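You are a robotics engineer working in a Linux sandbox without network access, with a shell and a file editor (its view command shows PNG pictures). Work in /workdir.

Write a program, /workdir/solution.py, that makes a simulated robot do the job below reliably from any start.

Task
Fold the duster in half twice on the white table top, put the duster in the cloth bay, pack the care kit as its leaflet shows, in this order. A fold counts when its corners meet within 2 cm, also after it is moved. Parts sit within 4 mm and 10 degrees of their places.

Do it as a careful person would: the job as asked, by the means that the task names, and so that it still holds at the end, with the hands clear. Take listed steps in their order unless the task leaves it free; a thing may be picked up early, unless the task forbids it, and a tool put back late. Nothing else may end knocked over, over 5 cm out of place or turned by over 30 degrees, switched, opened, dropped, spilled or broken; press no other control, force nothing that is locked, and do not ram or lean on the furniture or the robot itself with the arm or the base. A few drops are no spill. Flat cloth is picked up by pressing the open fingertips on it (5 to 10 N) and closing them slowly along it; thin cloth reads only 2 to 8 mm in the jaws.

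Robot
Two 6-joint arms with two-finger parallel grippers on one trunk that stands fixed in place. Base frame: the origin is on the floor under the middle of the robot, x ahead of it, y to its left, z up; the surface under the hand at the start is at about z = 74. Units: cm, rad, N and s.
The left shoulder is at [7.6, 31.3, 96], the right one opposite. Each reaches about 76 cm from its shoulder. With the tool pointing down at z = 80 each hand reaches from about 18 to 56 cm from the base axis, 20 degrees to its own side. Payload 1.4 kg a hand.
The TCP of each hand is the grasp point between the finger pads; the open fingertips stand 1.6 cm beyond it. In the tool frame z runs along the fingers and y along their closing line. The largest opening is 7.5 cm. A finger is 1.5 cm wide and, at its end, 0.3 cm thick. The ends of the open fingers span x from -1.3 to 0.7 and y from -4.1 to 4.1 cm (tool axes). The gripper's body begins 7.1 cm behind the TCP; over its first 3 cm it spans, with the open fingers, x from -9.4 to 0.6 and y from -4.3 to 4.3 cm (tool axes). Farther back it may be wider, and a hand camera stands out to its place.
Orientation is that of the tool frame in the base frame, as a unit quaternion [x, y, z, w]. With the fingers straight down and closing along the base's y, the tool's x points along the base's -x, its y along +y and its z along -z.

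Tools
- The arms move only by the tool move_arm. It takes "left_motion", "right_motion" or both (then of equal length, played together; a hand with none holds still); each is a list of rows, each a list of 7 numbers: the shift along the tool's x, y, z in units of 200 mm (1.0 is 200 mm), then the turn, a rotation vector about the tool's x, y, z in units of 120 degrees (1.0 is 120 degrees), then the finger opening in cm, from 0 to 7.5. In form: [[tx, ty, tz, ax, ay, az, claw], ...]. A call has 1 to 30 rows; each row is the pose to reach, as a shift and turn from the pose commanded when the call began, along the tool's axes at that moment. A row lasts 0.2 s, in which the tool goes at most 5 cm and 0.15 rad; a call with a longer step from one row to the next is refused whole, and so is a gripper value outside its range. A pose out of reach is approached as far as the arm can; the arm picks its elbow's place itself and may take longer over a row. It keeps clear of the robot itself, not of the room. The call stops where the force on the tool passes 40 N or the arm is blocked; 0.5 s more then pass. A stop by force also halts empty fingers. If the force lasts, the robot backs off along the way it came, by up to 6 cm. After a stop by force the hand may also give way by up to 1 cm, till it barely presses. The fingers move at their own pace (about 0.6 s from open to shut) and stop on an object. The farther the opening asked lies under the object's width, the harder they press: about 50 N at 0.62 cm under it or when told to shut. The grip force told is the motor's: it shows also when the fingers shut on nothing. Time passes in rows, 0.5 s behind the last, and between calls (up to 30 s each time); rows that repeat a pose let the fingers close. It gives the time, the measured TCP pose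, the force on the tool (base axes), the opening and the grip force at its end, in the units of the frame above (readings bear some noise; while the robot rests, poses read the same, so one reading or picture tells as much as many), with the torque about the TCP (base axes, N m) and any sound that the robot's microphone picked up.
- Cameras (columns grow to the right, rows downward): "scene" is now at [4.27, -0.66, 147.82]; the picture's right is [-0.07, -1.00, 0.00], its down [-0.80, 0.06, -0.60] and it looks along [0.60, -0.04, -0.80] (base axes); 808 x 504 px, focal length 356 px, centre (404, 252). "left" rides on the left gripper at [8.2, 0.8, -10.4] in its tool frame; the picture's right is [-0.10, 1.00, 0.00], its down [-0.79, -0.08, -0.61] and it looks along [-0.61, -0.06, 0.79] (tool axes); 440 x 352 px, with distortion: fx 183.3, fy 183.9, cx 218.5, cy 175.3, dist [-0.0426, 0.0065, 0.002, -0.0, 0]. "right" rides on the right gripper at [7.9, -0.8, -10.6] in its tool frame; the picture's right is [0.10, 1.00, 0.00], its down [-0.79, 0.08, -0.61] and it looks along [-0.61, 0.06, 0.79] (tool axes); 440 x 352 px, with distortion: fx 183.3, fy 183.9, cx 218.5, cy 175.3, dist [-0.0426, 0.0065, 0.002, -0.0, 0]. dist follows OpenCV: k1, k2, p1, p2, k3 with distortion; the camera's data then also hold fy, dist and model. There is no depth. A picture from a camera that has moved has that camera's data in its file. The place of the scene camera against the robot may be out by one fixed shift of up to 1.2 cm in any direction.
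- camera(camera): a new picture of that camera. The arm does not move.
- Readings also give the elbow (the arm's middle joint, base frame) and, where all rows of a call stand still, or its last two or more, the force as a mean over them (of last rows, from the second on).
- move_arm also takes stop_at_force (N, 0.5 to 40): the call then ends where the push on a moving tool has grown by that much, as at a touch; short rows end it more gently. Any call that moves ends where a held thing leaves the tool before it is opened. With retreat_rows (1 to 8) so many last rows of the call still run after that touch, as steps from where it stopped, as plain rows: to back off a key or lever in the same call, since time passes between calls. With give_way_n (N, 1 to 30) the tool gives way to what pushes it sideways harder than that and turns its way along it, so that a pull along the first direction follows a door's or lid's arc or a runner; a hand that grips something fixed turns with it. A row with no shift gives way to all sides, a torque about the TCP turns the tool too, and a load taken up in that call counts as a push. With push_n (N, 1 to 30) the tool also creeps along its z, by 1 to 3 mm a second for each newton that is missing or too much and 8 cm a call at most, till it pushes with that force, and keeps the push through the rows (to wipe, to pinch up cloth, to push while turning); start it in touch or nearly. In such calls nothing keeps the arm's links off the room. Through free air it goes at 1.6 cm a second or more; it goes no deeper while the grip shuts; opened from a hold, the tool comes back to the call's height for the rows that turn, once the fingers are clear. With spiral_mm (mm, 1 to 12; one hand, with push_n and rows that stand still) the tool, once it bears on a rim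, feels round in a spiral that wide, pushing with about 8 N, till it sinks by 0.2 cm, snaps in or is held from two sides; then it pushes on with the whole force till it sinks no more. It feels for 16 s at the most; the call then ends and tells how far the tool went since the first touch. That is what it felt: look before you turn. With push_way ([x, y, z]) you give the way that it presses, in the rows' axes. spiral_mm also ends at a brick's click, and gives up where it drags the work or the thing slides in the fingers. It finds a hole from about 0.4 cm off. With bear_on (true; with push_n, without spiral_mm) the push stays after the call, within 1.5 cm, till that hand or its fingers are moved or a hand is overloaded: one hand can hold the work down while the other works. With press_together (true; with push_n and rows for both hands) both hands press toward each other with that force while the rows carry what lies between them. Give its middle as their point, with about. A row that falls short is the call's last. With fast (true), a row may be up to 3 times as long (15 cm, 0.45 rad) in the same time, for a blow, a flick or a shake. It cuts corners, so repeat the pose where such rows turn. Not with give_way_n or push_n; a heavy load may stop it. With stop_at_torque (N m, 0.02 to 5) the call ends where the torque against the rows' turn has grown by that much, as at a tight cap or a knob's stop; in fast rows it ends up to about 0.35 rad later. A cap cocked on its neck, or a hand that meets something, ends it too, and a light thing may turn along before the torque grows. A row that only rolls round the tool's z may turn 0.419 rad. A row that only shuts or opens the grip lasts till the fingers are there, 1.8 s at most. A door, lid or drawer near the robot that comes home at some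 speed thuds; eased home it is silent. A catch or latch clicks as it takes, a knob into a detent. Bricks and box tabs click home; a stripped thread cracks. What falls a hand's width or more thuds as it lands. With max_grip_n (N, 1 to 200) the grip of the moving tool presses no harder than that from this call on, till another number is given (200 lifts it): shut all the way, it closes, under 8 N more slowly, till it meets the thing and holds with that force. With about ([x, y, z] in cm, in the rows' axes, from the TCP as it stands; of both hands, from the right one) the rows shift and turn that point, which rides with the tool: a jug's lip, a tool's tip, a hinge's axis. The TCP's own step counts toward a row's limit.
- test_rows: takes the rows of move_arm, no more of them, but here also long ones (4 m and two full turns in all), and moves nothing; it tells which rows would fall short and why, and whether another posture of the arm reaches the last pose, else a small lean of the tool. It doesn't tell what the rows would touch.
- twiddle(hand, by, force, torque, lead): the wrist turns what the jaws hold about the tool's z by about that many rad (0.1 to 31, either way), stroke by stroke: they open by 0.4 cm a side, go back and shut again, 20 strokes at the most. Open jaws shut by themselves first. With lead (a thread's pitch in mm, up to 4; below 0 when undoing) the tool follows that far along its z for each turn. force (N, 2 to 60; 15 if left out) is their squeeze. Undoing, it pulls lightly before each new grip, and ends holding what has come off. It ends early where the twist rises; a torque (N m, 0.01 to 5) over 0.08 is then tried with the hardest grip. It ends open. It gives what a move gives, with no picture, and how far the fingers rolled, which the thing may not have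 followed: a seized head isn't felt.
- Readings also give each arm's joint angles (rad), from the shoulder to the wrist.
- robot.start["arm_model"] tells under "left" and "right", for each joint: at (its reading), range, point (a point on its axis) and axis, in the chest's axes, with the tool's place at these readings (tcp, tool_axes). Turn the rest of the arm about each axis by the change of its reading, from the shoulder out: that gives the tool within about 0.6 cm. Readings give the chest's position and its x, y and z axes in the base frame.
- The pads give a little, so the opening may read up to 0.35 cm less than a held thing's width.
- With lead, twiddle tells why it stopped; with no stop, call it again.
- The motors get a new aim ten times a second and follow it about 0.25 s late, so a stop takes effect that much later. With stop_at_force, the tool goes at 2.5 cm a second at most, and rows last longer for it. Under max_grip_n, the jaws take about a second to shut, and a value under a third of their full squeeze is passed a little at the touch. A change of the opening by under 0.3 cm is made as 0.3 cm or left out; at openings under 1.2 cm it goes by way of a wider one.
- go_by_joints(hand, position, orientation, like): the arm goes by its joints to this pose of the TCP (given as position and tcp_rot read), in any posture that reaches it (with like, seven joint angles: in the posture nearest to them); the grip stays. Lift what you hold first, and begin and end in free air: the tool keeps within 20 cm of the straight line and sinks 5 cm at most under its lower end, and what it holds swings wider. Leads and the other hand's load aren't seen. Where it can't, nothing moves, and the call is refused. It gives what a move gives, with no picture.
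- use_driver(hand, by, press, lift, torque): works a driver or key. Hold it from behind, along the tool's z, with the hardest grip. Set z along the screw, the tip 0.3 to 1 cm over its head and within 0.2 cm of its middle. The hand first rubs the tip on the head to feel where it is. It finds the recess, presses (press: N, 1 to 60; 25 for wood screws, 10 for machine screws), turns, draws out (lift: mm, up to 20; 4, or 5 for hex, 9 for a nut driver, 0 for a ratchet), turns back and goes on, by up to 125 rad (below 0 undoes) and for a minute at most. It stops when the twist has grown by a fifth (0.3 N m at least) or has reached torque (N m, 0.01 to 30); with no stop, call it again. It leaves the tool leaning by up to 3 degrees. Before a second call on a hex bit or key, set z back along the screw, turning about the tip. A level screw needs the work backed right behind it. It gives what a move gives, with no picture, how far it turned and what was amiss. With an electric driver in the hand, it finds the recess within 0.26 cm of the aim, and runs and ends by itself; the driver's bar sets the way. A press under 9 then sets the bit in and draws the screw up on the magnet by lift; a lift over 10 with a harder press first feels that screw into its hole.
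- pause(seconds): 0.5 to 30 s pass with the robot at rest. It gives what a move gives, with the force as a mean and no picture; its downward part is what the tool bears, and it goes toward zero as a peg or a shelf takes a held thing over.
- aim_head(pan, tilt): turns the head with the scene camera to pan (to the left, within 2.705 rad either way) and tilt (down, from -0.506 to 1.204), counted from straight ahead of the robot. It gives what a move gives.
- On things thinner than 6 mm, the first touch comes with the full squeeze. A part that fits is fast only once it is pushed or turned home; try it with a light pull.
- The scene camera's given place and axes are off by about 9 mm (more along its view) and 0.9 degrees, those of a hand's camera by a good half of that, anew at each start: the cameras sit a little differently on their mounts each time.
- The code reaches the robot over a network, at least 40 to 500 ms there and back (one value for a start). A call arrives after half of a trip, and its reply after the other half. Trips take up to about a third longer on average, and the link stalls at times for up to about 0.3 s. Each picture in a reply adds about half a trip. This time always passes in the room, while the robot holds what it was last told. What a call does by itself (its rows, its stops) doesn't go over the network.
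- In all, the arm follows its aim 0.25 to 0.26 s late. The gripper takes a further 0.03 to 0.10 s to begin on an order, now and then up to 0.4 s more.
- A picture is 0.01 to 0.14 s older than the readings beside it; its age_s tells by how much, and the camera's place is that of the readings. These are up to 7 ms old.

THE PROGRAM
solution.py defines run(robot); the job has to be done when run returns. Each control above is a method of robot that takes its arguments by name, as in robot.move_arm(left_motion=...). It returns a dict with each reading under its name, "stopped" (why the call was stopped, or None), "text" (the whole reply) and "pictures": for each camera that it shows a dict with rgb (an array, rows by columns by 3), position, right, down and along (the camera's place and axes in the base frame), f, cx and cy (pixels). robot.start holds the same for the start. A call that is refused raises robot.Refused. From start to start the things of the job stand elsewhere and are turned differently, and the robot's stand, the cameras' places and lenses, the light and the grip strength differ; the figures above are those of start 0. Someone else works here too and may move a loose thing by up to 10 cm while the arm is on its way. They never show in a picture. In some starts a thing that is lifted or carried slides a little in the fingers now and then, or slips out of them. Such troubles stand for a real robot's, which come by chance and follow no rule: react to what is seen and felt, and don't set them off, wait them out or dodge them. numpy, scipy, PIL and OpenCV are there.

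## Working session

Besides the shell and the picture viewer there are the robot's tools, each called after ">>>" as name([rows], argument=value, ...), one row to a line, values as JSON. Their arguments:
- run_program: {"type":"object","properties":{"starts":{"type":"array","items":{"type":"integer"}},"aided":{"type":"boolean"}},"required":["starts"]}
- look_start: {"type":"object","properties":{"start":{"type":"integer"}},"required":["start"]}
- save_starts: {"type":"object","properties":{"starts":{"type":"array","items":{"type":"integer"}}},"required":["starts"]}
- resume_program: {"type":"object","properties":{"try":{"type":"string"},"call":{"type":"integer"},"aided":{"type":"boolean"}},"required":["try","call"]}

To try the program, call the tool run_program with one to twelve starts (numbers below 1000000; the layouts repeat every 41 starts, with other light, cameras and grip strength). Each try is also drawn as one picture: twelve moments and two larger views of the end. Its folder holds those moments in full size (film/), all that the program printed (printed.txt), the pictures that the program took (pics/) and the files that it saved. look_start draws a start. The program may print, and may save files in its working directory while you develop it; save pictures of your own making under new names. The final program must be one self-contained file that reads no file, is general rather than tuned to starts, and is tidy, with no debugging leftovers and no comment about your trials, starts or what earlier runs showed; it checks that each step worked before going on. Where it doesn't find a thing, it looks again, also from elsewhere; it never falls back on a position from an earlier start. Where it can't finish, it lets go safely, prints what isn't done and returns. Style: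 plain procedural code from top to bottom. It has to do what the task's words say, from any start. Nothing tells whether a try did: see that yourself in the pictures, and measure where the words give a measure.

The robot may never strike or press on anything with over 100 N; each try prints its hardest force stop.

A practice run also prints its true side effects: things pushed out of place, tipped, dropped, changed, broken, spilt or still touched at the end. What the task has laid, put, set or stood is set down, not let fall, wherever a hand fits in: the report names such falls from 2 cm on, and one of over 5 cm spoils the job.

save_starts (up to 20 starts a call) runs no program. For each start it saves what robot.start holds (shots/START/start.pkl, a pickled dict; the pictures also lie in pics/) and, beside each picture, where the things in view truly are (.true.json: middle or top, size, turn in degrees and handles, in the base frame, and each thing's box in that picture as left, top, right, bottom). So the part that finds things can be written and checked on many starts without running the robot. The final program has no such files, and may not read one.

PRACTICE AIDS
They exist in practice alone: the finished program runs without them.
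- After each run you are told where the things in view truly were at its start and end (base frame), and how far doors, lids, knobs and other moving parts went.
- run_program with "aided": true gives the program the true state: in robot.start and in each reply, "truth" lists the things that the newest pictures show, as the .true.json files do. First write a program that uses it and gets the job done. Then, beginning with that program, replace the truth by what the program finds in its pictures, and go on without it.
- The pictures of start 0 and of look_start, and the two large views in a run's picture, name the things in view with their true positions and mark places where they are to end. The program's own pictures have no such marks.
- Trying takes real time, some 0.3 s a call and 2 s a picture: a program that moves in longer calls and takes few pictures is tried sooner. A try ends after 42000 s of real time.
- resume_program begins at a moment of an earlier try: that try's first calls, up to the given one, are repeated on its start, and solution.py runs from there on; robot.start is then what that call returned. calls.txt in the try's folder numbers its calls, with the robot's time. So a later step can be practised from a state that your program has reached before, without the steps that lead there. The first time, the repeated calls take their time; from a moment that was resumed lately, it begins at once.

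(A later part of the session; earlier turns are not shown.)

```bash
cd /workdir/dev; python3 s2.py '082*' | head -300
```

```text
1: 8=20 T 11=48 U 14=72 U slip! 17=77 E slip! 21=99 E f FOLDED (-0.2 -0.0 1.0) (-0.1 -0.1 0.1) ?! IRON (0.0 -0.4 1.3) (0.3 0.1 0.1)  35=52 36=52 STRIP(0.4 1.4) slip! SCOOP(0.3 0.33) REL 4.1 IRON (-0.0 0.2 0.1) (0.0 -0.2 0.3) (-1.8 1.1 0.2) max 2.2  52=26 PACKET(2.2) 58=27 BAY(2.0) 61=27 T 64=50 U body! 67=60 U
12: 15=23 T 18=37 T slip! 21=43 U ?! 24=89 E 28=82 N 30=82 U 33=72 E 37=65 N 39=85 E 43=86 E f f f
13: 10=22 T slip! 13=55 U 16=57 E 20=87 E f f f 30=89 N slip! 32=86 E f f f 42=96 E slip! 46=99 E f FOLDED (-5.4 0.7 2.7) (-4.9 1.8 0.3) IRON (-6.2 8.4 1.6) (-0.7 10.0 0.1)  60=37 rej(10.0 10.5 37.2) unf lost 63=37 T slip! 66=35 N slip! 68=50 U 71=72 T
14: 6=22 T 9=45 U 12=42 U slip! 15=56 N 17=73 E 21=89 E f FOLDED (-0.4 0.1 1.2) (-0.3 -0.0 0.9) ?! IRON (0.6 -0.5 0.5) (-0.3 -0.4 0.7)  35=51 36=47 rej(0.6 0.7 25.1) U 39=84 E 43=78 U lost 48=69 N 50=38 T
15: 12=21 T slip! 15=45 U 18=60 E f f FOLDED (1.0 -0.6 0.1) (-0.7 0.3 0.4) IRON (1.9 -0.3 0.0) (-0.9 -0.9 0.0)  34=49 35=50 STRIP(1.4 1.8) SCOOP(0.15 0.25) REL 10.5 IRON (-0.1 -3.6 0.1) (-9.5 -4.4 0.3) (-0.6 -4.0 1.8) max 10.5  51=27 rej(1.8 3.6 10.5) T slip! 54=36 U 57=31 T slip! 60=48 N 62=39 T 65=39 U
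16: 14=21 T 17=48 U slip! 20=71 E 24=92 E 29=97 E f FOLDED (-1.1 -1.6 0.8) (-1.5 -3.5 0.0) IRON (-3.3 6.3 1.2) (10.7 11.5 1.0)  43=57 rej(7.2 15.7 35.6) E slip! 47=27 T 50=33 T 53=49 U 56=43 N 58=85 E 62=85 E
17: 8=21 T 11=33 U 14=62 U 17=75 U 20=63 E lost 24=63 E 28=83 E f f f 38=96 E 42=98 E f f f 52=98 U 55=66 E slip! f f f 65=88 U
2: 9=22 T 12=42 U 15=61 E 19=98 E f f f 29=87 E 33=99 E f f f 43=88 E f f f FOLDED (-0.6 -1.0 1.8) (0.6 -0.3 0.9) IRON (-0.8 -0.5 1.9) (2.2 0.8 0.6)  61=51 62=51 STRIP(2.1 2.5) SCOOP(0.21 0.22) lost 69=49 STRIP(2.6 3.2) SCOOP(0.27 0.28) REL 5.0 IRON (-0.7 2.3 0.4) (-1.0 0.5 0.2) (-2.7 1.8 2.2) max 3.8  85=25 PACKET(3.8) 91=26 BAY(4.5) 94=26 T
4: 14=21 T 17=47 U slip! 20=60 E 24=97 E 28=89 E slip! 33=88 E 37=90 E f FOLDED (-0.4 -1.0 0.7) (-0.4 0.1 1.9) IRON (-0.3 -0.5 0.7) (0.9 0.7 0.6)  51=51 52=51 STRIP(0.9 1.4) SCOOP(0.24 0.16) REL 3.1 ?! IRON (-2.1 1.1 0.1) (-0.9 -1.5 1.3) (-2.0 -1.0 0.7) max 3.1  68=25 PACKET(3.1) 74=25 BAY(3.0) 77=25 T
6: 8=21 T slip! 11=48 U 14=66 E 18=94 E f f FOLDED (0.0 -0.1 0.5) (-0.4 0.2 0.6) ?! IRON (0.1 -0.2 0.4) (0.3 0.1 0.5)  34=50 35=48 rej(0.4 0.5 28.4) U slip! 38=41 N 40=43 T 43=48 U body! 46=93 E 50=85 E slip! 54=88 E f f f
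7: 10=21 T slip! 13=60 U 16=65 E 20=94 E f FOLDED (-0.4 0.4 0.2) (-0.2 -0.3 0.0) ?! IRON (0.2 -0.3 0.0) (0.0 -0.3 0.0)  34=49 35=50 STRIP(0.4 0.4) SCOOP(0.17 0.23) REL 3.1 IRON (0.5 -0.1 0.6) (-0.9 -1.7 0.8) (1.3 -2.3 0.1) max 2.6  51=27 PACKET(2.6) 57=27 BAY(2.6) 60=27 T 63=56 U 66=51 U arm! 69=70 U 72=83 U 75=76 U slip!
9: 14=21 T slip! 17=38 U slip! 20=28 T 23=54 U 26=84 N 28=48 U 31=38 U 34=75 E 38=95 N 40=85 E 44=89 E f f f
```

```bash
cd /workdir/dev; wc -l *.py | tail -50; cat e_cloth.py
```

```text
    23 k12.py
    75 k2.py
    17 k3.py
    15 k4.py
    30 k5.py
    36 k6.py
    43 k7.py
    30 k8.py
    49 k9.py
    13 l0.py
    33 l1.py
    43 m0.py
     8 m1.py
    11 m16.py
    16 mm.py
    44 mock.py
    15 multi.py
    20 p1.py
    18 p10.py
    19 p11.py
    44 p2.py
    19 p3.py
     9 p4.py
    12 p5.py
    20 p6.py
    28 p7.py
    12 p8.py
    14 p9.py
    26 q0.py
    14 q1.py
    18 q2.py
    18 s2.py
    20 s3.py
    19 sel.py
    19 show.py
    17 st.py
    11 t10.py
    19 t2.py
    70 t3.py
    39 t4.py
    20 t5.py
    42 t6.py
    23 t7.py
    20 t8.py
    13 t9.py
     5 t_ik.py
    21 tops.py
    37 vis0.py
     9 zoom.py
 10849 total


# ---------------------------------------------------------------- seeing the duster

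CLOTH = 28.8
CLOTH_Z = TABLE_Z + 0.15
SPACING = 0.25


def cloth_mask(view, pale=False):
    """Which pixels show the orange duster. Seen at a flat angle it is pale; against the caddy's card it must not be."""
    view = leaving_out(view, [placed(PARTS[name]["edges"][0], pose) for name, pose in S["parts"].items()])
    caddy = np.vstack([placed(CADDY["edges"][0] * [1, 1, up], S["caddy"]) for up in (0, 1)])
    off_caddy = leaving_out(view, [caddy])["free"] > 0
    red, yellow, _ = np.moveaxis(cv2.GaussianBlur(view["tones"], (0, 0), 0.6), -1, 0)
    core = (red > 0.26) & (red < 0.72) & (yellow > np.where(off_caddy, 0.3 if pale else 0.52, 0.6))
    core = cv2.dilate(cv2.morphologyEx(np.uint8(core), cv2.MORPH_OPEN, np.ones((2, 2))), np.ones((5, 5)))
    return core * (red + yellow > np.where(off_caddy, 0.45 if pale else 0.55, 0.9)) * view["free"]


def cloth_outline(view, middle, reach, z=CLOTH_Z):
    """The duster's outline on the level z within reach of middle, anticlockwise in even steps; or None."""
    steps = np.arange(-reach, reach, 0.125)
    places = np.stack(np.broadcast_arrays(middle[0] + steps, middle[1] + steps[:, None], z), -1)
    on_table = (np.abs(places[..., :2] - S["table"]) < TABLE_HALF + 2).all(-1)
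    covered = sample(np.float32(cloth_mask(view)), project(view, places), 0) * on_table
    contours = cv2.findContours(np.uint8(cv2.GaussianBlur(covered, (0, 0), 1.0) > 0.45), cv2.RETR_EXTERNAL,
                                cv2.CHAIN_APPROX_NONE)[0]
    largest = max(contours, key=cv2.contourArea, default=None)
    if largest is None or cv2.contourArea(largest) < 12 * 64:
        return None
    points = places[largest[:, 0, 1], largest[:, 0, 0], :2]
    points = points if cv2.contourArea(largest, oriented=True) > 0 else points[::-1]
    points = sum(np.roll(points, shift, 0) for shift in (-1, 0, 1)) / 3
    way = np.append(0, np.cumsum(np.linalg.norm(np.diff(points, axis=0), axis=1)))
    return np.stack([np.interp(np.arange(0, way[-1], SPACING), way, column) for column in points.T], 1)


def area_of(outline):
    return cv2.contourArea(np.float32(outline))


def see_cloth(tag=""):
    """The duster's outline from the head; if it does not show there, from the hands that are free."""
    view = look("scene")
    outline = cloth_outline(view, S["zone"] + [14, 0], 45)
    top(tag, view, outline)  # DEV
    for hand in SIDE:
        if outline is None and not any(map(has_cloth, SIDE)):
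            views = overviews(at(S["zone"] + [8, 20 * SIDE[hand]], TABLE_Z), hand)
            outlines = [cloth_outline(view, S["zone"] + [14, 0], 45) for view in views]
            outline = max((one for one in outlines if one is not None), key=area_of, default=None)
    if outline is None:
        raise Failed("the duster is not to be found")
    return outline


def line_of(points):
    """The line through these points: a point on it, its direction, and their mean distance from it."""
    _, sizes, axes = np.linalg.svd(points - points.mean(0), full_matrices=False)
    return points.mean(0), axes[0] * np.sign(axes[0] @ (points[-1] - points[0])), sizes[1] / math.sqrt(len(points))


def leg_of(outline, corner, way, first, last):
    """The outline between two distances from a corner, anticlockwise (way 1) or clockwise."""
    return outline[(corner["index"] + int(way) * np.arange(round(first / SPACING), round(last / SPACING))) % len(outline)]


def corner_at(outline, index, first, last):
    """The corner at this point of the outline, judged by its legs between two distances from there: its tip, the way
    into the cloth, and a flaw below 1 if it is square. Legs that begin farther off pass over a dog-ear."""
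    corner = {"index": index, "tip": outline[index], "legs": last}
    (a, along_a, rough_a), (b, along_b, rough_b) = (line_of(leg_of(outline, corner, way, first, last)) for way in (1, -1))
    angle = wrap(angle_of(along_b) - angle_of(along_a))
    corner["inward"] = heading(angle_of(along_a) + angle % (2 * math.pi) / 2)
    if not 0.6 < angle < 2.5:
        return dict(corner, flaw=9.0)
    crossing = a + along_a * np.linalg.solve(np.column_stack([along_a, -along_b]), b - a)[0]
    blunt = max(0.0, norm(crossing - corner["tip"]) - first + 0.55)
    flaw = norm([(angle - math.pi / 2) / 0.5, max(rough_a, rough_b) / 0.25, blunt / 0.9, 0.6 * (first > 1)])
    return dict(corner, tip=corner["tip"] + (crossing - corner["tip"]) * (flaw < 1) * (1.0 if first > 1 else 0.5), flaw=flaw)


def corners_of(outline):
    """The corners at all points where the outline sticks out."""
    ahead, behind = np.roll(outline, -8, 0) - outline, outline - np.roll(outline, 8, 0)
    bend = np.arctan2(behind[:, 0] * ahead[:, 1] - behind[:, 1] * ahead[:, 0], (ahead * behind).sum(1))
    sharpest = np.max([np.roll(bend, shift) for shift in range(-7, 8)], 0)
    return [min(corner_at(outline, i, 0.75, 4.75), corner_at(outline, i, 2.75, 7.0), key=lambda corner: corner["flaw"])
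            for i in np.nonzero((bend == sharpest) & (bend > 0.6))[0]]


def corner_in(view, corner, reach, z=CLOTH_Z):
    """Fits a right angle to the duster in a close picture, within reach of this corner. Gives it, or None."""
    legs = corner.get("legs", 4.75)
    steps = np.arange(-reach - legs - 1.5, reach + legs + 1.5, 0.1)
    pixels = project(view, np.stack(np.broadcast_arrays(corner["tip"][0] + steps, corner["tip"][1] + steps[:, None], z), -1))
    free = sample(view["free"], pixels, 0)
    inside = cv2.GaussianBlur((2 * sample(np.float32(cloth_mask(view, True)), pixels, 0) - 1) * free, (0, 0), 2.0)
    shifts, best = grid((-reach, -reach), (reach, reach), 0.1), (0.55, None)
    lengths, depths = np.repeat(np.linspace(0.18, 0.95, 13) * legs, 6), np.tile(np.linspace(-0.75, 0.75, 6), 13)
    for turn in np.linspace(-8, 8, 13) / legs ** 2:
        a, b = (heading(angle_of(corner["inward"]) + turn + side * math.pi / 4) for side in (1, -1))
        probes = np.vstack([np.outer(lengths, a) + np.outer(depths, b), np.outer(lengths, b) + np.outer(depths, a)])
        scores = (sample(inside, (shifts[:, None] + probes - steps[0]) / 0.1) * np.tile(np.sign(depths), 2)).mean(1)
        scores -= 0.02 * np.linalg.norm(shifts, axis=1) + 0.05 * abs(turn)
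        if scores.max() > best[0]:
            shift = shifts[scores.argmax()]
            blunt = sample(inside, (shift + np.array([[0.45, 0.45], [0.8, 0.4], [0.4, 0.8]]) @ [a, b] - steps[0]) / 0.1).mean() < 0
            best = (scores.max(), dict(corner, tip=corner["tip"] + shift, inward=unit(a + b), blunt=blunt))
    found = best[1] or corner  # DEV
    keep(view, view["name"] + "_corner", [at(found["tip"] + 3 * k * heading(angle_of(found["inward"]) + s * math.pi / 4), z) for k in (0, 1) for s in (1, -1)])  # DEV
    print("corner", view["name"], "%.2f" % best[0], corner["tip"], found["tip"] - corner["tip"], "%.2f" % wrap(angle_of(found["inward"]) - angle_of(corner["inward"])), near_corner(found["tip"]), "BLUNT" * int(found.get("blunt", 0)))  # DEV
    return best[1]


def rectangle_of(outline):
    """The rectangle round an outline: its middle, its long side's heading (ahead or to the right), length and width."""
    middle, sizes, angle = cv2.minAreaRect(np.float32(outline))
    angle = wrap(math.radians(angle + 90 * (sizes[1] > sizes[0])) + math.pi / 4, math.pi) - math.pi / 4
    return np.array(middle), angle, max(sizes), min(sizes)


def openness(outline):
    return area_of(outline) / CLOTH ** 2


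# ---------------------------------------------------------------- holding the duster

# A scoop has one fingertip on the table this far outside an edge and the other on the cloth this far inside.
OUTSIDE, DEPTH = 1.2, 4.0
# The hands face each other over the edge that they hold, this far in from the corners of one layer, or of several.
INSET, SAFE_INSET = 1.4, 2.1
# Held by a hem, the duster hangs this long. One layer reads less than TWO_LAYERS between the fingers.
HANGS, TWO_LAYERS = 25.8, 0.26
# Laying an end down, the fingers trail by this angle and stop this far short of its place.
TRAIL, HELD = 0.65, 2.6
# The hands keep an edge taut by drawing this much apart.
TAUT = 0.6


class LostHold(Exception):
    """The duster is not in the fingers as it should be."""


def has_cloth(hand):
    return S["grip"][hand] == 0 and gap(hand) > 0.07


def tip_of(hand):
    return placed(TIP, S["pose"][hand])


def between_hands():
    return (tip_of("left") - tip_of("right"))[:2]


def holding(hand, spot, height, R, towards=None):
    """The pose with the fingertips at this height over spot, leaning outwards as far as the reach needs."""
    tip = at(spot, S["felt table"][hand] + height)
    axis = at(left_of(heading(bearing(hand, spot)) if towards is None else towards), 0)
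    for lean in np.arange(0, 1.2, 0.025):
        leant = rot(-lean * axis) @ R
        if margin(hand, tip - leant @ TIP, leant, slice(1, 4)) > 0.1:
            break
    return tip - leant @ TIP, leant


def pitch_for(span):
    """How far two hands that face each other lean apart, with their fingertips this far from each other."""
    return max(0.22, 1.12 - 0.045 * span)


def facing(end, ahead, span, stations):
    """The ways of both hands, facing each other across a line that runs ahead to end, through stations: how far
    short of that end, how high, and how much the fingers trail."""
    along = left_of(ahead)
    return {hand: [holding(hand, end + side * span / 2 * along - short * ahead, height,
                           rot(at(along * sum(trail), 0)) @ tool(angle_of(-side * along), pitch_for(span)), ahead)
                   for short, height, *trail in stations] for hand, side in SIDE.items()}


def abreast(stations, span):
    """The same over the zone, through stations (how far from its near end, how high)."""
    return facing(S["zone"], heading(0), span, [(-x, height) for x, height in stations])


def in_caddy_frame(spots):
    return (spots - S["caddy"][0][:2]) @ S["caddy"][1][:2, :2]


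def level_at(spot):
    """How high over the table the duster rests at this spot."""
    x, y = in_caddy_frame(spot)
    if abs(x) > CADDY_HALF[0] or abs(y) > CADDY_HALF[1]:
        return 0.0
    return FLOOR_Z if x > BAY_X - BAY_HALF else FOAM_Z


def cloth_obstacles():
    """What a hand has to keep off when it reaches for the duster, which may lie on the caddy or in its bay."""
    things = obstacles(("duster", "caddy", "bay"))
    pieces = [(-11, 0, 6.35, 11, FOAM_Z - 0.6)] + [(BAY_X + 10.8 * x, 10.8 * y, 0.5 + 10.5 * abs(y), 0.5 + 10.5 * abs(x), RIM_Z)
                                                   for x, y in ((1, 0), (-1, 0), (0, 1), (0, -1))]
    for k, (x, y, half_x, half_y, height) in enumerate(pieces):
        things[k] = (chain(S["caddy"], (np.array([x, y, 0]), np.eye(3))), np.array([half_x, half_y, height]), False)
    return things


def pinching(hand, spot, yaws, pitch):
    """The first pose with both fingertips on spot, closing across one of yaws and clear of everything; or None."""
    things = cloth_obstacles()
    for yaw in yaws:
        for lean in sorted(pitch + np.arange(-0.7, 0.6, 0.1), key=lambda lean: abs(lean - pitch - 0.01)):
            R = tool(yaw, lean)
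            pose = (at(spot, TABLE_Z + level_at(spot) + 0.7 * abs(math.sin(lean))) - R @ TIP, R)
            if -0.55 < lean < 0.75 and min(margin(hand, *raised(pose, up)) for up in (0, 5)) > 0.08 and \
                    clearance(placed(hand_points(5.5), raised(pose, 0.3)), things) > 0.6 and has_room(hand, pose):
                return pose
    return None


def hold_at(hand, spot, yaws, pitch, corner=None, inward=(0.0, 0.0)):
    """A plan for a pinch, or None if the hand cannot get there. The hand's camera will aim it by the corner, and the
    finger on the inward side will keep its place."""
    pose = pinching(hand, spot, yaws, pitch)
    return pose and {"pose": pose, "spot": spot, "yaws": np.array(yaws), "pitch": pitch, "corner": corner,
                     "inward": np.array(inward)}


def corner_hold(hand, corner, way, pitch, inset, top_only):
    """The plan for scooping up the edge that leaves a corner anticlockwise (way 1) or clockwise; or only its top layer."""
    along, inward = (heading(angle_of(corner["inward"]) + turn * way) for turn in (-math.pi / 4, math.pi / 4))
    spot = corner["tip"] + along * inset + inward * (3.1 if top_only else (DEPTH - OUTSIDE) / 2)
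    return hold_at(hand, spot, angle_of(along) + np.array([0, 0.25, -0.25]), pitch, corner, inward * (not top_only))


def fit_together(holds):
    """Whether both hands can take their holds, and the poses a little higher, without meeting each other."""
    if not all(holds.values()):
        return False
    poses = {hand: holds[hand]["pose"] for hand in SIDE}
    clouds = [placed(hand_points(5.5), pose) for pose in poses.values()]
    nearer = 0.5 * unit(poses["right"][0] - poses["left"][0]) - [0, 1.2, 0]
    ways = {hand: [(poses[hand][0] + nearer * side * inward + UP * up, poses[hand][1])
                   for inward, up in ((-6, 14), (1, 14), (1, 9), (1, 5), (1, 0.5))] for hand, side in SIDE.items()}
    return cKDTree(clouds[0]).query(clouds[1])[0].min() > 2.5 and accepted(ways)


def approach(goals):
    """Takes the empty hands over everything to these poses; one after the other if they meet on the way."""
    ways = {hand: way_over(hand, goal) for hand, goal in goals.items()}
    if not travel({hand: way[:1] * (max(map(len, ways.values())) - len(way)) + way for hand, way in ways.items()}):
        withdraw([hand for hand in SIDE if not has_cloth(hand)])
        if not all(go_over(hand, goal) for hand, goal in sorted(goals.items(), key=lambda pair: -pair[1][0][0])):
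            raise LostHold


def press(frames, force):
    """Runs the rows with the fingertips pressed on what lies under them."""
    down = np.mean([R.T @ -UP for _, R, _ in frames[0].values()], 0)
    return play(frames, push_n=force, push_way=[float(v) for v in unit(down)])


def give_of(hand, pose):
    """How far a pressed arm gives: outwards, and along its fingers."""
    return 0.018 * (pose[0] - BASE[hand])[:2] + 1.3 * pose[1][:2, 2]


def bear_evenly(poses, opening, force):
    """Presses the open fingertips down at these poses and rolls the hands till both tips bear alike."""
< truncated lines 322-607 >
...in(first["flaw"], 1.5)
        found.append((8 + 25 * (not is_open) + 0.5 * norm(first["tip"] - middle) - 0.2 * from_tail - 2 * flaw, by_point,
                      (first["tip"], unit(first["inward"] + unit(middle - first["tip"])))))
        for way in (1, -1):
            rough = line_of(leg_of(outline, first, way, 1, 21))[2]
            if flaw < 1 and rough < 0.55 and is_open:
                found.append((39 - 8 * flaw - 0.3 * from_tail - 10 * rough, by_corner, (first, way)))
        for second in corners:
            between, along = first["tip"] - second["tip"], (second["index"] - first["index"]) % len(outline) * SPACING
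            length, flaws = norm(between), (flaw, min(second["flaw"], 1.5))
            if unit(between)[1] > 0.5 and length > 17:
                found.append((min(length, 28) - 4 * sum(flaws) - 0.3 * (first["tip"] + second["tip"] - 2 * middle)[0],
                              by_ends, (first, second)))
                if max(flaws) < 1.1 and 24.5 < length < CLOTH + 1.2 and 21 < along < length + 1.5 and openness(outline) > 0.45:
                    merit = 65 if length > CLOTH - 1.2 else 40
                    found.append((merit - sum(flaws), by_edge, ({"left": first, "right": second},)))
    for k in range(0, len(outline), 16):
        found.append((0.0, by_point, (outline[k - 4], left_of(unit(outline[k] - outline[k - 8])))))
    return found


def spread_more(outline, chance):
    """Makes the most promising step towards a duster that hangs by one hem; chance varies the choice."""
    def rank(way):
        return chance * S["dice"].normal() - way[0] + 15 * (way[1] is not by_corner and way[1].__name__ == S["last step"])

    for _, step, arguments in sorted(ways_to_spread(outline), key=rank):
        if step(outline, *arguments):
            S["last step"] = step.__name__
            return
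    raise Failed("the duster lies out of reach")


# ---------------------------------------------------------------- folding

# How far short of the far end, and how high, the hands pass as they lay half of the duster down and turn back over it.
FOLDING = [(10.5, 20), (15, 17.3), (18.3, 14.5), (16, 11), (13, 9.2), (9.5, 6.3, 0.3 * TRAIL)]


def end_corners(end, outward, width):
    """By hand, the corners of an end of this width as they should be."""
    along = left_of(outward) * np.sign(outward[0])
    return {hand: {"tip": end + side * width / 2 * along, "inward": unit(-outward - side * along)} for hand, side in SIDE.items()}


def far_corners(end, width, z):
    """By hand, the corners of the end that lies on the table, as the hands' cameras show them."""
    return {hand: corner_in(look(hand), corner, 4.0, z) for hand, corner in end_corners(end, heading(0), width).items()}


def slip_off(way, *hands):
    """Lets go of what was laid down going this way: the upper fingers open, then the lower ones slide out."""
    start, frames = {hand: S["aim"][hand] for hand in hands}, []
    steps = [(opening, 0, 0) for opening in (0.7, 1.4, 2.0, 2.0)] + [(2.0, ahead, 0) for ahead in np.arange(0.7, 5.0, 0.7)]
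    for opening, ahead, up in steps + [(2.0, 5.3, 1.0), (2.0, 5.3, 3.5)]:
        frames.append({})
        for hand, (p, R) in start.items():
            tip = placed(TIP, (p, R)) + R[:, 1] * np.sign(R[:2, 1] @ -way) * opening / 2 + at(way * ahead, up)
            frames[-1][hand] = (*holding(hand, tip[:2], tip[2] - S["felt table"][hand], R), opening)
    play(frames)


def lay_on(end, ahead, span, height):
    """Lays the end that the hands hold on the far end."""
    carry_cloth(facing(end, ahead, span, [(HELD + 3.5, height + 2.3, TRAIL), (HELD + 0.8, height + 0.5, TRAIL)]
                       + [(HELD, height, TRAIL)] * 2), 1.2)
    for hand in SIDE: watch(hand, "down"); print(S["pose"][hand][1][:, 2], "tip-end", ((tip_of(hand)[:2] - end) @ np.array([ahead, left_of(ahead)]).T), span / 2)  # DEV
    slip_off(ahead, *SIDE)


def rub(frames, force):
    """Sets the fingers down on the duster, runs the frames with them pressed on it, and lifts them."""
    S["grip"].update({hand: frames[0][hand][2] for hand in SIDE})
    approach({hand: raised(frames[0][hand], 4.0) for hand in SIDE})
    if play(rows_through([{hand: (p + UP * up, R, opening) for hand, (p, R, opening) in frames[0].items()}
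                          for up in (1.5, 0.3, 0.3)], 2.0)):
        press([{hand: (p - at(give_of(hand, (p, R)), 0) * min(k / 4, 1), R, opening) for hand, (p, R, opening) in frame.items()}
               for k, frame in enumerate(frames[:1] * 5 + frames + frames[-1:] * 2)], force)
    for hand in SIDE: st(hand, "rubbed"); print("   off", tip_of(hand) - placed(TIP, frames[-1][hand]))  # DEV
    travel({hand: [raised(S["aim"][hand], 3.0)] for hand in SIDE}, 2.0)


def iron(strokes):
    """Strokes the top layer flat. Each hand goes out over a corner, given as its tip, the way out, and where along
    that way the stroke begins and ends; a hand that stays pins the duster down."""
    def touching(hand, tip, outward, first, last, share):
        spot = tip + outward * (first + share * (last - first))
        yaw = bearing(hand, tip) + np.clip(wrap(angle_of(-outward) - bearing(hand, tip)), -1.7, 1.7)
        return (*holding(hand, spot, 0.6, tool(yaw, 0.62)), 1.2)

    rub([{hand: touching(hand, *stroke, share) for hand, stroke in strokes.items()} for share in np.linspace(0, 1, 20)], 3)
    for hand, (tip, outward, first, last) in strokes.items(): last > 0 and ironed(hand, tip, outward)  # DEV


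def first_fold(span):
    """With a hem in the hands: hangs the duster, lays its lower half down towards the robot and the hem on its far
    end. Tells whether that end came to lie flat; if not, the hands still hold the duster."""
    end = np.array([max(42.5, S["zone"][0] + 14.5), S["zone"][1]])
    for _ in range(3):
        carry_cloth(abreast(hanging_stations(end[0] + 8 - S["zone"][0]), span))
        carry_cloth(facing(end, heading(0), span, [(-8, HANGS + 0.8)] * 4 + [(1, HANGS - 0.9), (5, 23)] + FOLDING), 1.5)
        far = far_corners(end, CLOTH, CLOTH_Z)
        between = all(corner and not corner["blunt"] for corner in far.values()) and far["left"]["tip"] - far["right"]["tip"]
        print("FAR", between, norm(between), tr())  # DEV
        if abs(norm(between) - CLOTH - 0.15) < 1.05:
            end, ahead = (far["left"]["tip"] + far["right"]["tip"]) / 2, -left_of(unit(between))
            lay_on(end, ahead, span, 1.1)
            S["folds"] = 1
            samples1(end, ahead)  # DEV
            iron({hand: (far[hand]["tip"], heading(angle_of(ahead) + 0.92 * side), -6.5, 4) for hand, side in SIDE.items()})
            return True
    return False


def unfold(outline):
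    """Takes the top layer of a first fold that has gone wrong and lays the duster out again."""
    middle, angle, length, width = rectangle_of(outline)
    ahead = heading(angle + math.pi / 2)
    holds = edge_holds(end_corners(middle + ahead * width / 2, ahead, length), SAFE_INSET, True, -1)
    print("UNFOLD")  # DEV
    if fit_together(holds):
        take_up(holds)
        lay_out(CLOTH - 4.8, HANGS - 1)


def turn_strip(outline):
    """Presses both hands on the duster that is folded once and turns it on the table till it points ahead."""
    middle, first, _, _ = rectangle_of(outline)
    goal, frames = S["zone"] + [17, -1], []
    for share in np.linspace(0, 1, 20):
        angle, centre = first * (1 - share), middle + share * (goal - middle)
        frames.append({hand: (*holding(hand, centre - side * 9 * heading(angle), 0.5, rot([-0.3 * side * math.cos(angle), 0, 0])
                                       @ tool(angle + 0.455 - 0.925 * side)), 0) for hand, side in SIDE.items()})
    rub(frames, 4)


def left_behind(hand, corner):
    """Whether the hand's camera still shows cloth on the table where this corner lay."""
    view, outward = look(hand), -heading(angle_of(corner["inward"]) + SIDE[hand] * math.pi / 4)
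    steps = grid((-0.5, 1.0), (1.5, 4.0), 0.5)
    spots = corner["tip"] + steps @ [outward, left_of(outward) * SIDE[hand]]
    pixels = project(view, np.column_stack([spots, np.full(len(spots), CLOTH_Z)]))
    covered = sample(np.float32(cloth_mask(view, True)), pixels, 0).sum() / (sample(view["free"], pixels, 0).sum() + 1)
    S["far"] = (corner["tip"], outward); sample_view(view, "got" + hand, heading(0)); print("BEHIND", hand, "%.2f" % covered)  # DEV
    return covered > 0.3


def second_fold(outline):
    """Folds the strip into a square: scoops up its near end, draws the strip into reach, and lays that end on the far
    one by the hands' cameras."""
    middle, angle, length, width = rectangle_of(outline)
    holds = edge_holds(end_corners(middle - heading(angle) * length / 2, -heading(angle), width), SAFE_INSET, False)
    if not all(holds.values()):
        raise LostHold
    holds = take_up(holds, layers=2)
    span, here = norm(between_hands()) + TAUT / 2, (tip_of("left") + tip_of("right"))[:2] / 2
    carry_cloth(facing(here, heading(angle), span, [(-3.5, 6)]), 2.0)
    if any([left_behind(hand, hold["corner"]) for hand, hold in holds.items()]):
        print("SCOOP", gap("left"), gap("right"), "missed", tr())  # DEV
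        carry_cloth({hand: [raised(hold["pose"], up) for up in (2.5, 0.7)] for hand, hold in holds.items()}, 1.5)
        let_go(*SIDE, wide=5.0)
        raise LostHold
    print("SCOOP", gap("left"), gap("right"), norm(between_hands()), tr())  # DEV
    end = np.array([max(43.0, S["table"][0] - 18), S["zone"][1]])
    carry_cloth(facing(here, heading(angle), span, [(-4, 13)]), 2.0)
    carry_cloth(facing(end, heading(0), span, [(7, 21)] + FOLDING), 1.5)
    far = far_corners(end, width, CLOTH_Z + 0.2)
    print("far", far, layers(heading(0)))  # DEV
    if not all(far.values()):
        raise LostHold
    ahead = -left_of(unit(far["left"]["tip"] - far["right"]["tip"]))
    end = far["left"]["tip"] - left_of(ahead) * (width / 2 + 0.4)
    lay_on(end, ahead, span, 1.3)
    S["folds"], S["open corner"] = 2, angle_of(ahead) + math.pi / 4
    samples2(end, ahead, width)  # DEV
    tip, outward = far["left"]["tip"], heading(S["open corner"])
    iron({"left": (tip, outward, -6, 4.5), "right": (tip, -outward, 17, 17)})


# ---------------------------------------------------------------- putting the duster in the bay

def diagonal_of(outline):
    """The middle of the folded duster, and the way from there to its open corner."""
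    middle, angle, length, width = rectangle_of(outline)
    S["open corner"] += wrap(angle + math.pi / 4 - S["open corner"], math.pi / 2)
    out = heading(S["open corner"])
    return middle, out * (width + length) / math.sqrt(8)


def stow(outline):
    """Scoops up the corner where both creases meet, which holds all layers alike, and tows the duster into the bay."""
    middle, diagonal = diagonal_of(outline)
    inward, depth = unit(diagonal), 5.0
    hold = hold_at("right", middle - diagonal + inward * (depth - OUTSIDE) / 2,
                   angle_of(inward) - math.pi / 2 + np.array([0, 0.2, -0.2, 0.4]), 0.1,
                   {"tip": middle - diagonal, "inward": inward}, inward)
    if hold is None:
        raise LostHold
    pose = take_up({"right": hold}, depth + OUTSIDE, 8, 4)["right"]["pose"]
    watch("right", "got"); print("GOT", layers(heading(S["open corner"] - math.pi / 4)))  # DEV
    here, bay = tip_of("right")[:2], placed(np.array([BAY_X, 0, 0]), S["caddy"])[:2]
    way = heading(angle_of(S["caddy"][1][:, 0]) - 0.87)
    swing = wrap(angle_of(way) - angle_of(-diagonal))
    approach = np.maximum(bay - 25 * way, [28, -math.inf])
    stations = [(here - 2 * unit(diagonal), 3, 0), (0.6 * here + 0.4 * approach, 3, 0.6), (approach, 3.5, 1)]
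    stations += [(bay + way * gone, height, 1) for gone, height in ((-19, 6), (-14, 7), (-9, 6.5), (-1.5, 5.2))]
    carry_cloth({"right": [holding("right", spot, height, rot([0, 0, swing * share]) @ pose[1])
                           for spot, height, share in stations]}, 1.5)
    watch("right", "wall"); print("WALL", layers(heading(angle_of(-way) - math.pi / 4)))  # DEV
    carry_cloth({"right": [holding("right", bay + way * gone, height, rot([0, 0, swing]) @ pose[1])
                           for gone, height in ((2, 3.2), (5.5, 1.6))]}, 1.2)
    R = S["aim"]["right"][1]
    play([{"right": (*holding("right", bay + way * (5.5 + opening / 2), 1.6, R), opening)} for opening in (0.6, 1.2, 1.8, 2.4, 3.0, 3.0)])
    travel({"right": [(S["aim"]["right"][0] - R[:, 2] * 5, R), raised(S["aim"]["right"], 8.0)]}, 2.0)
    S["folds"], S["open corner"] = 3, angle_of(-way)


def corner_view(hand, outline):
    """A close picture of the folded duster's open corner, from outside and above."""
    middle, diagonal = diagonal_of(outline)
    spot = middle + diagonal - 2.5 * unit(diagonal)
    S["grip"][hand] = OPEN
    yaw = bearing(hand, spot) + np.clip(wrap(angle_of(-diagonal) - bearing(hand, spot)), -1.85, 1.85)
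    go_over(hand, holding(hand, spot, 3.0 + 4 * level_at(spot), tool(yaw, 0.0)))
    return look(hand)


def is_strip(outline):
    _, _, length, width = rectangle_of(outline)
    print("is_strip", width, length, area_of(outline) / (width * length))  # DEV
    return 13.9 < width < 15.7 and 28 < length < 31.5 and area_of(outline) > 0.9 * width * length


def is_square(outline):
    _, _, length, width = rectangle_of(outline)
    print("is_square", width, length, area_of(outline) / (width * length))  # DEV
    return 13.5 < width and length < 16.3 and area_of(outline) > 0.84 * width * length


def is_in_bay(outline):
    return np.abs(in_caddy_frame(outline) - [BAY_X, 0]).max() < BAY_HALF + 0.6


# ---------------------------------------------------------------- the cloth's place

def choose_zone():
    """The middle of the near end of the patch of table on which the duster is spread."""
    x, y = S["table"]
    S["zone"] = np.array([max(25.0, x - 33), max(y + 1.5, -3.0)])
    S["felt table"] = {hand: TABLE_Z for hand in SIDE}


def in_zone(spots, extra=0.0):
    x, y = (spots - S["zone"]).T
    return (x < 40 + extra) & (y < 25 + extra)


def note_duster(outline):
    (x, y), sizes, angle = cv2.minAreaRect(np.float32(outline))
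    S["duster"] = ((np.array([x, y, TABLE_Z]), rot([0, 0, math.radians(angle)])), np.append(sizes, 4.4) / 2, False)


def clear_zone():
    """Stands the parts that are in the duster's way farther to the left."""
    for _ in range(16):
        check_parts()
        extra = {name: 5.0 if name == "bottle" else PARTS[name]["size"][0] / 2 - 1 for name in S["parts"]}
        names = [name for name, pose in S["parts"].items() if in_zone(pose[0][:2], extra[name])]
        names.sort(key=lambda name: (name != "bottle", norm(S["parts"][name][0][:2] - BASE["left"][:2])))
        if not any(shift_part("left", name, S["zone"] + [8, 40], lambda spots: ~in_zone(spots, extra[name] + 1.5))
                   for name in names):
            print("zone left with", names)  # DEV
            break
        park("left")
```

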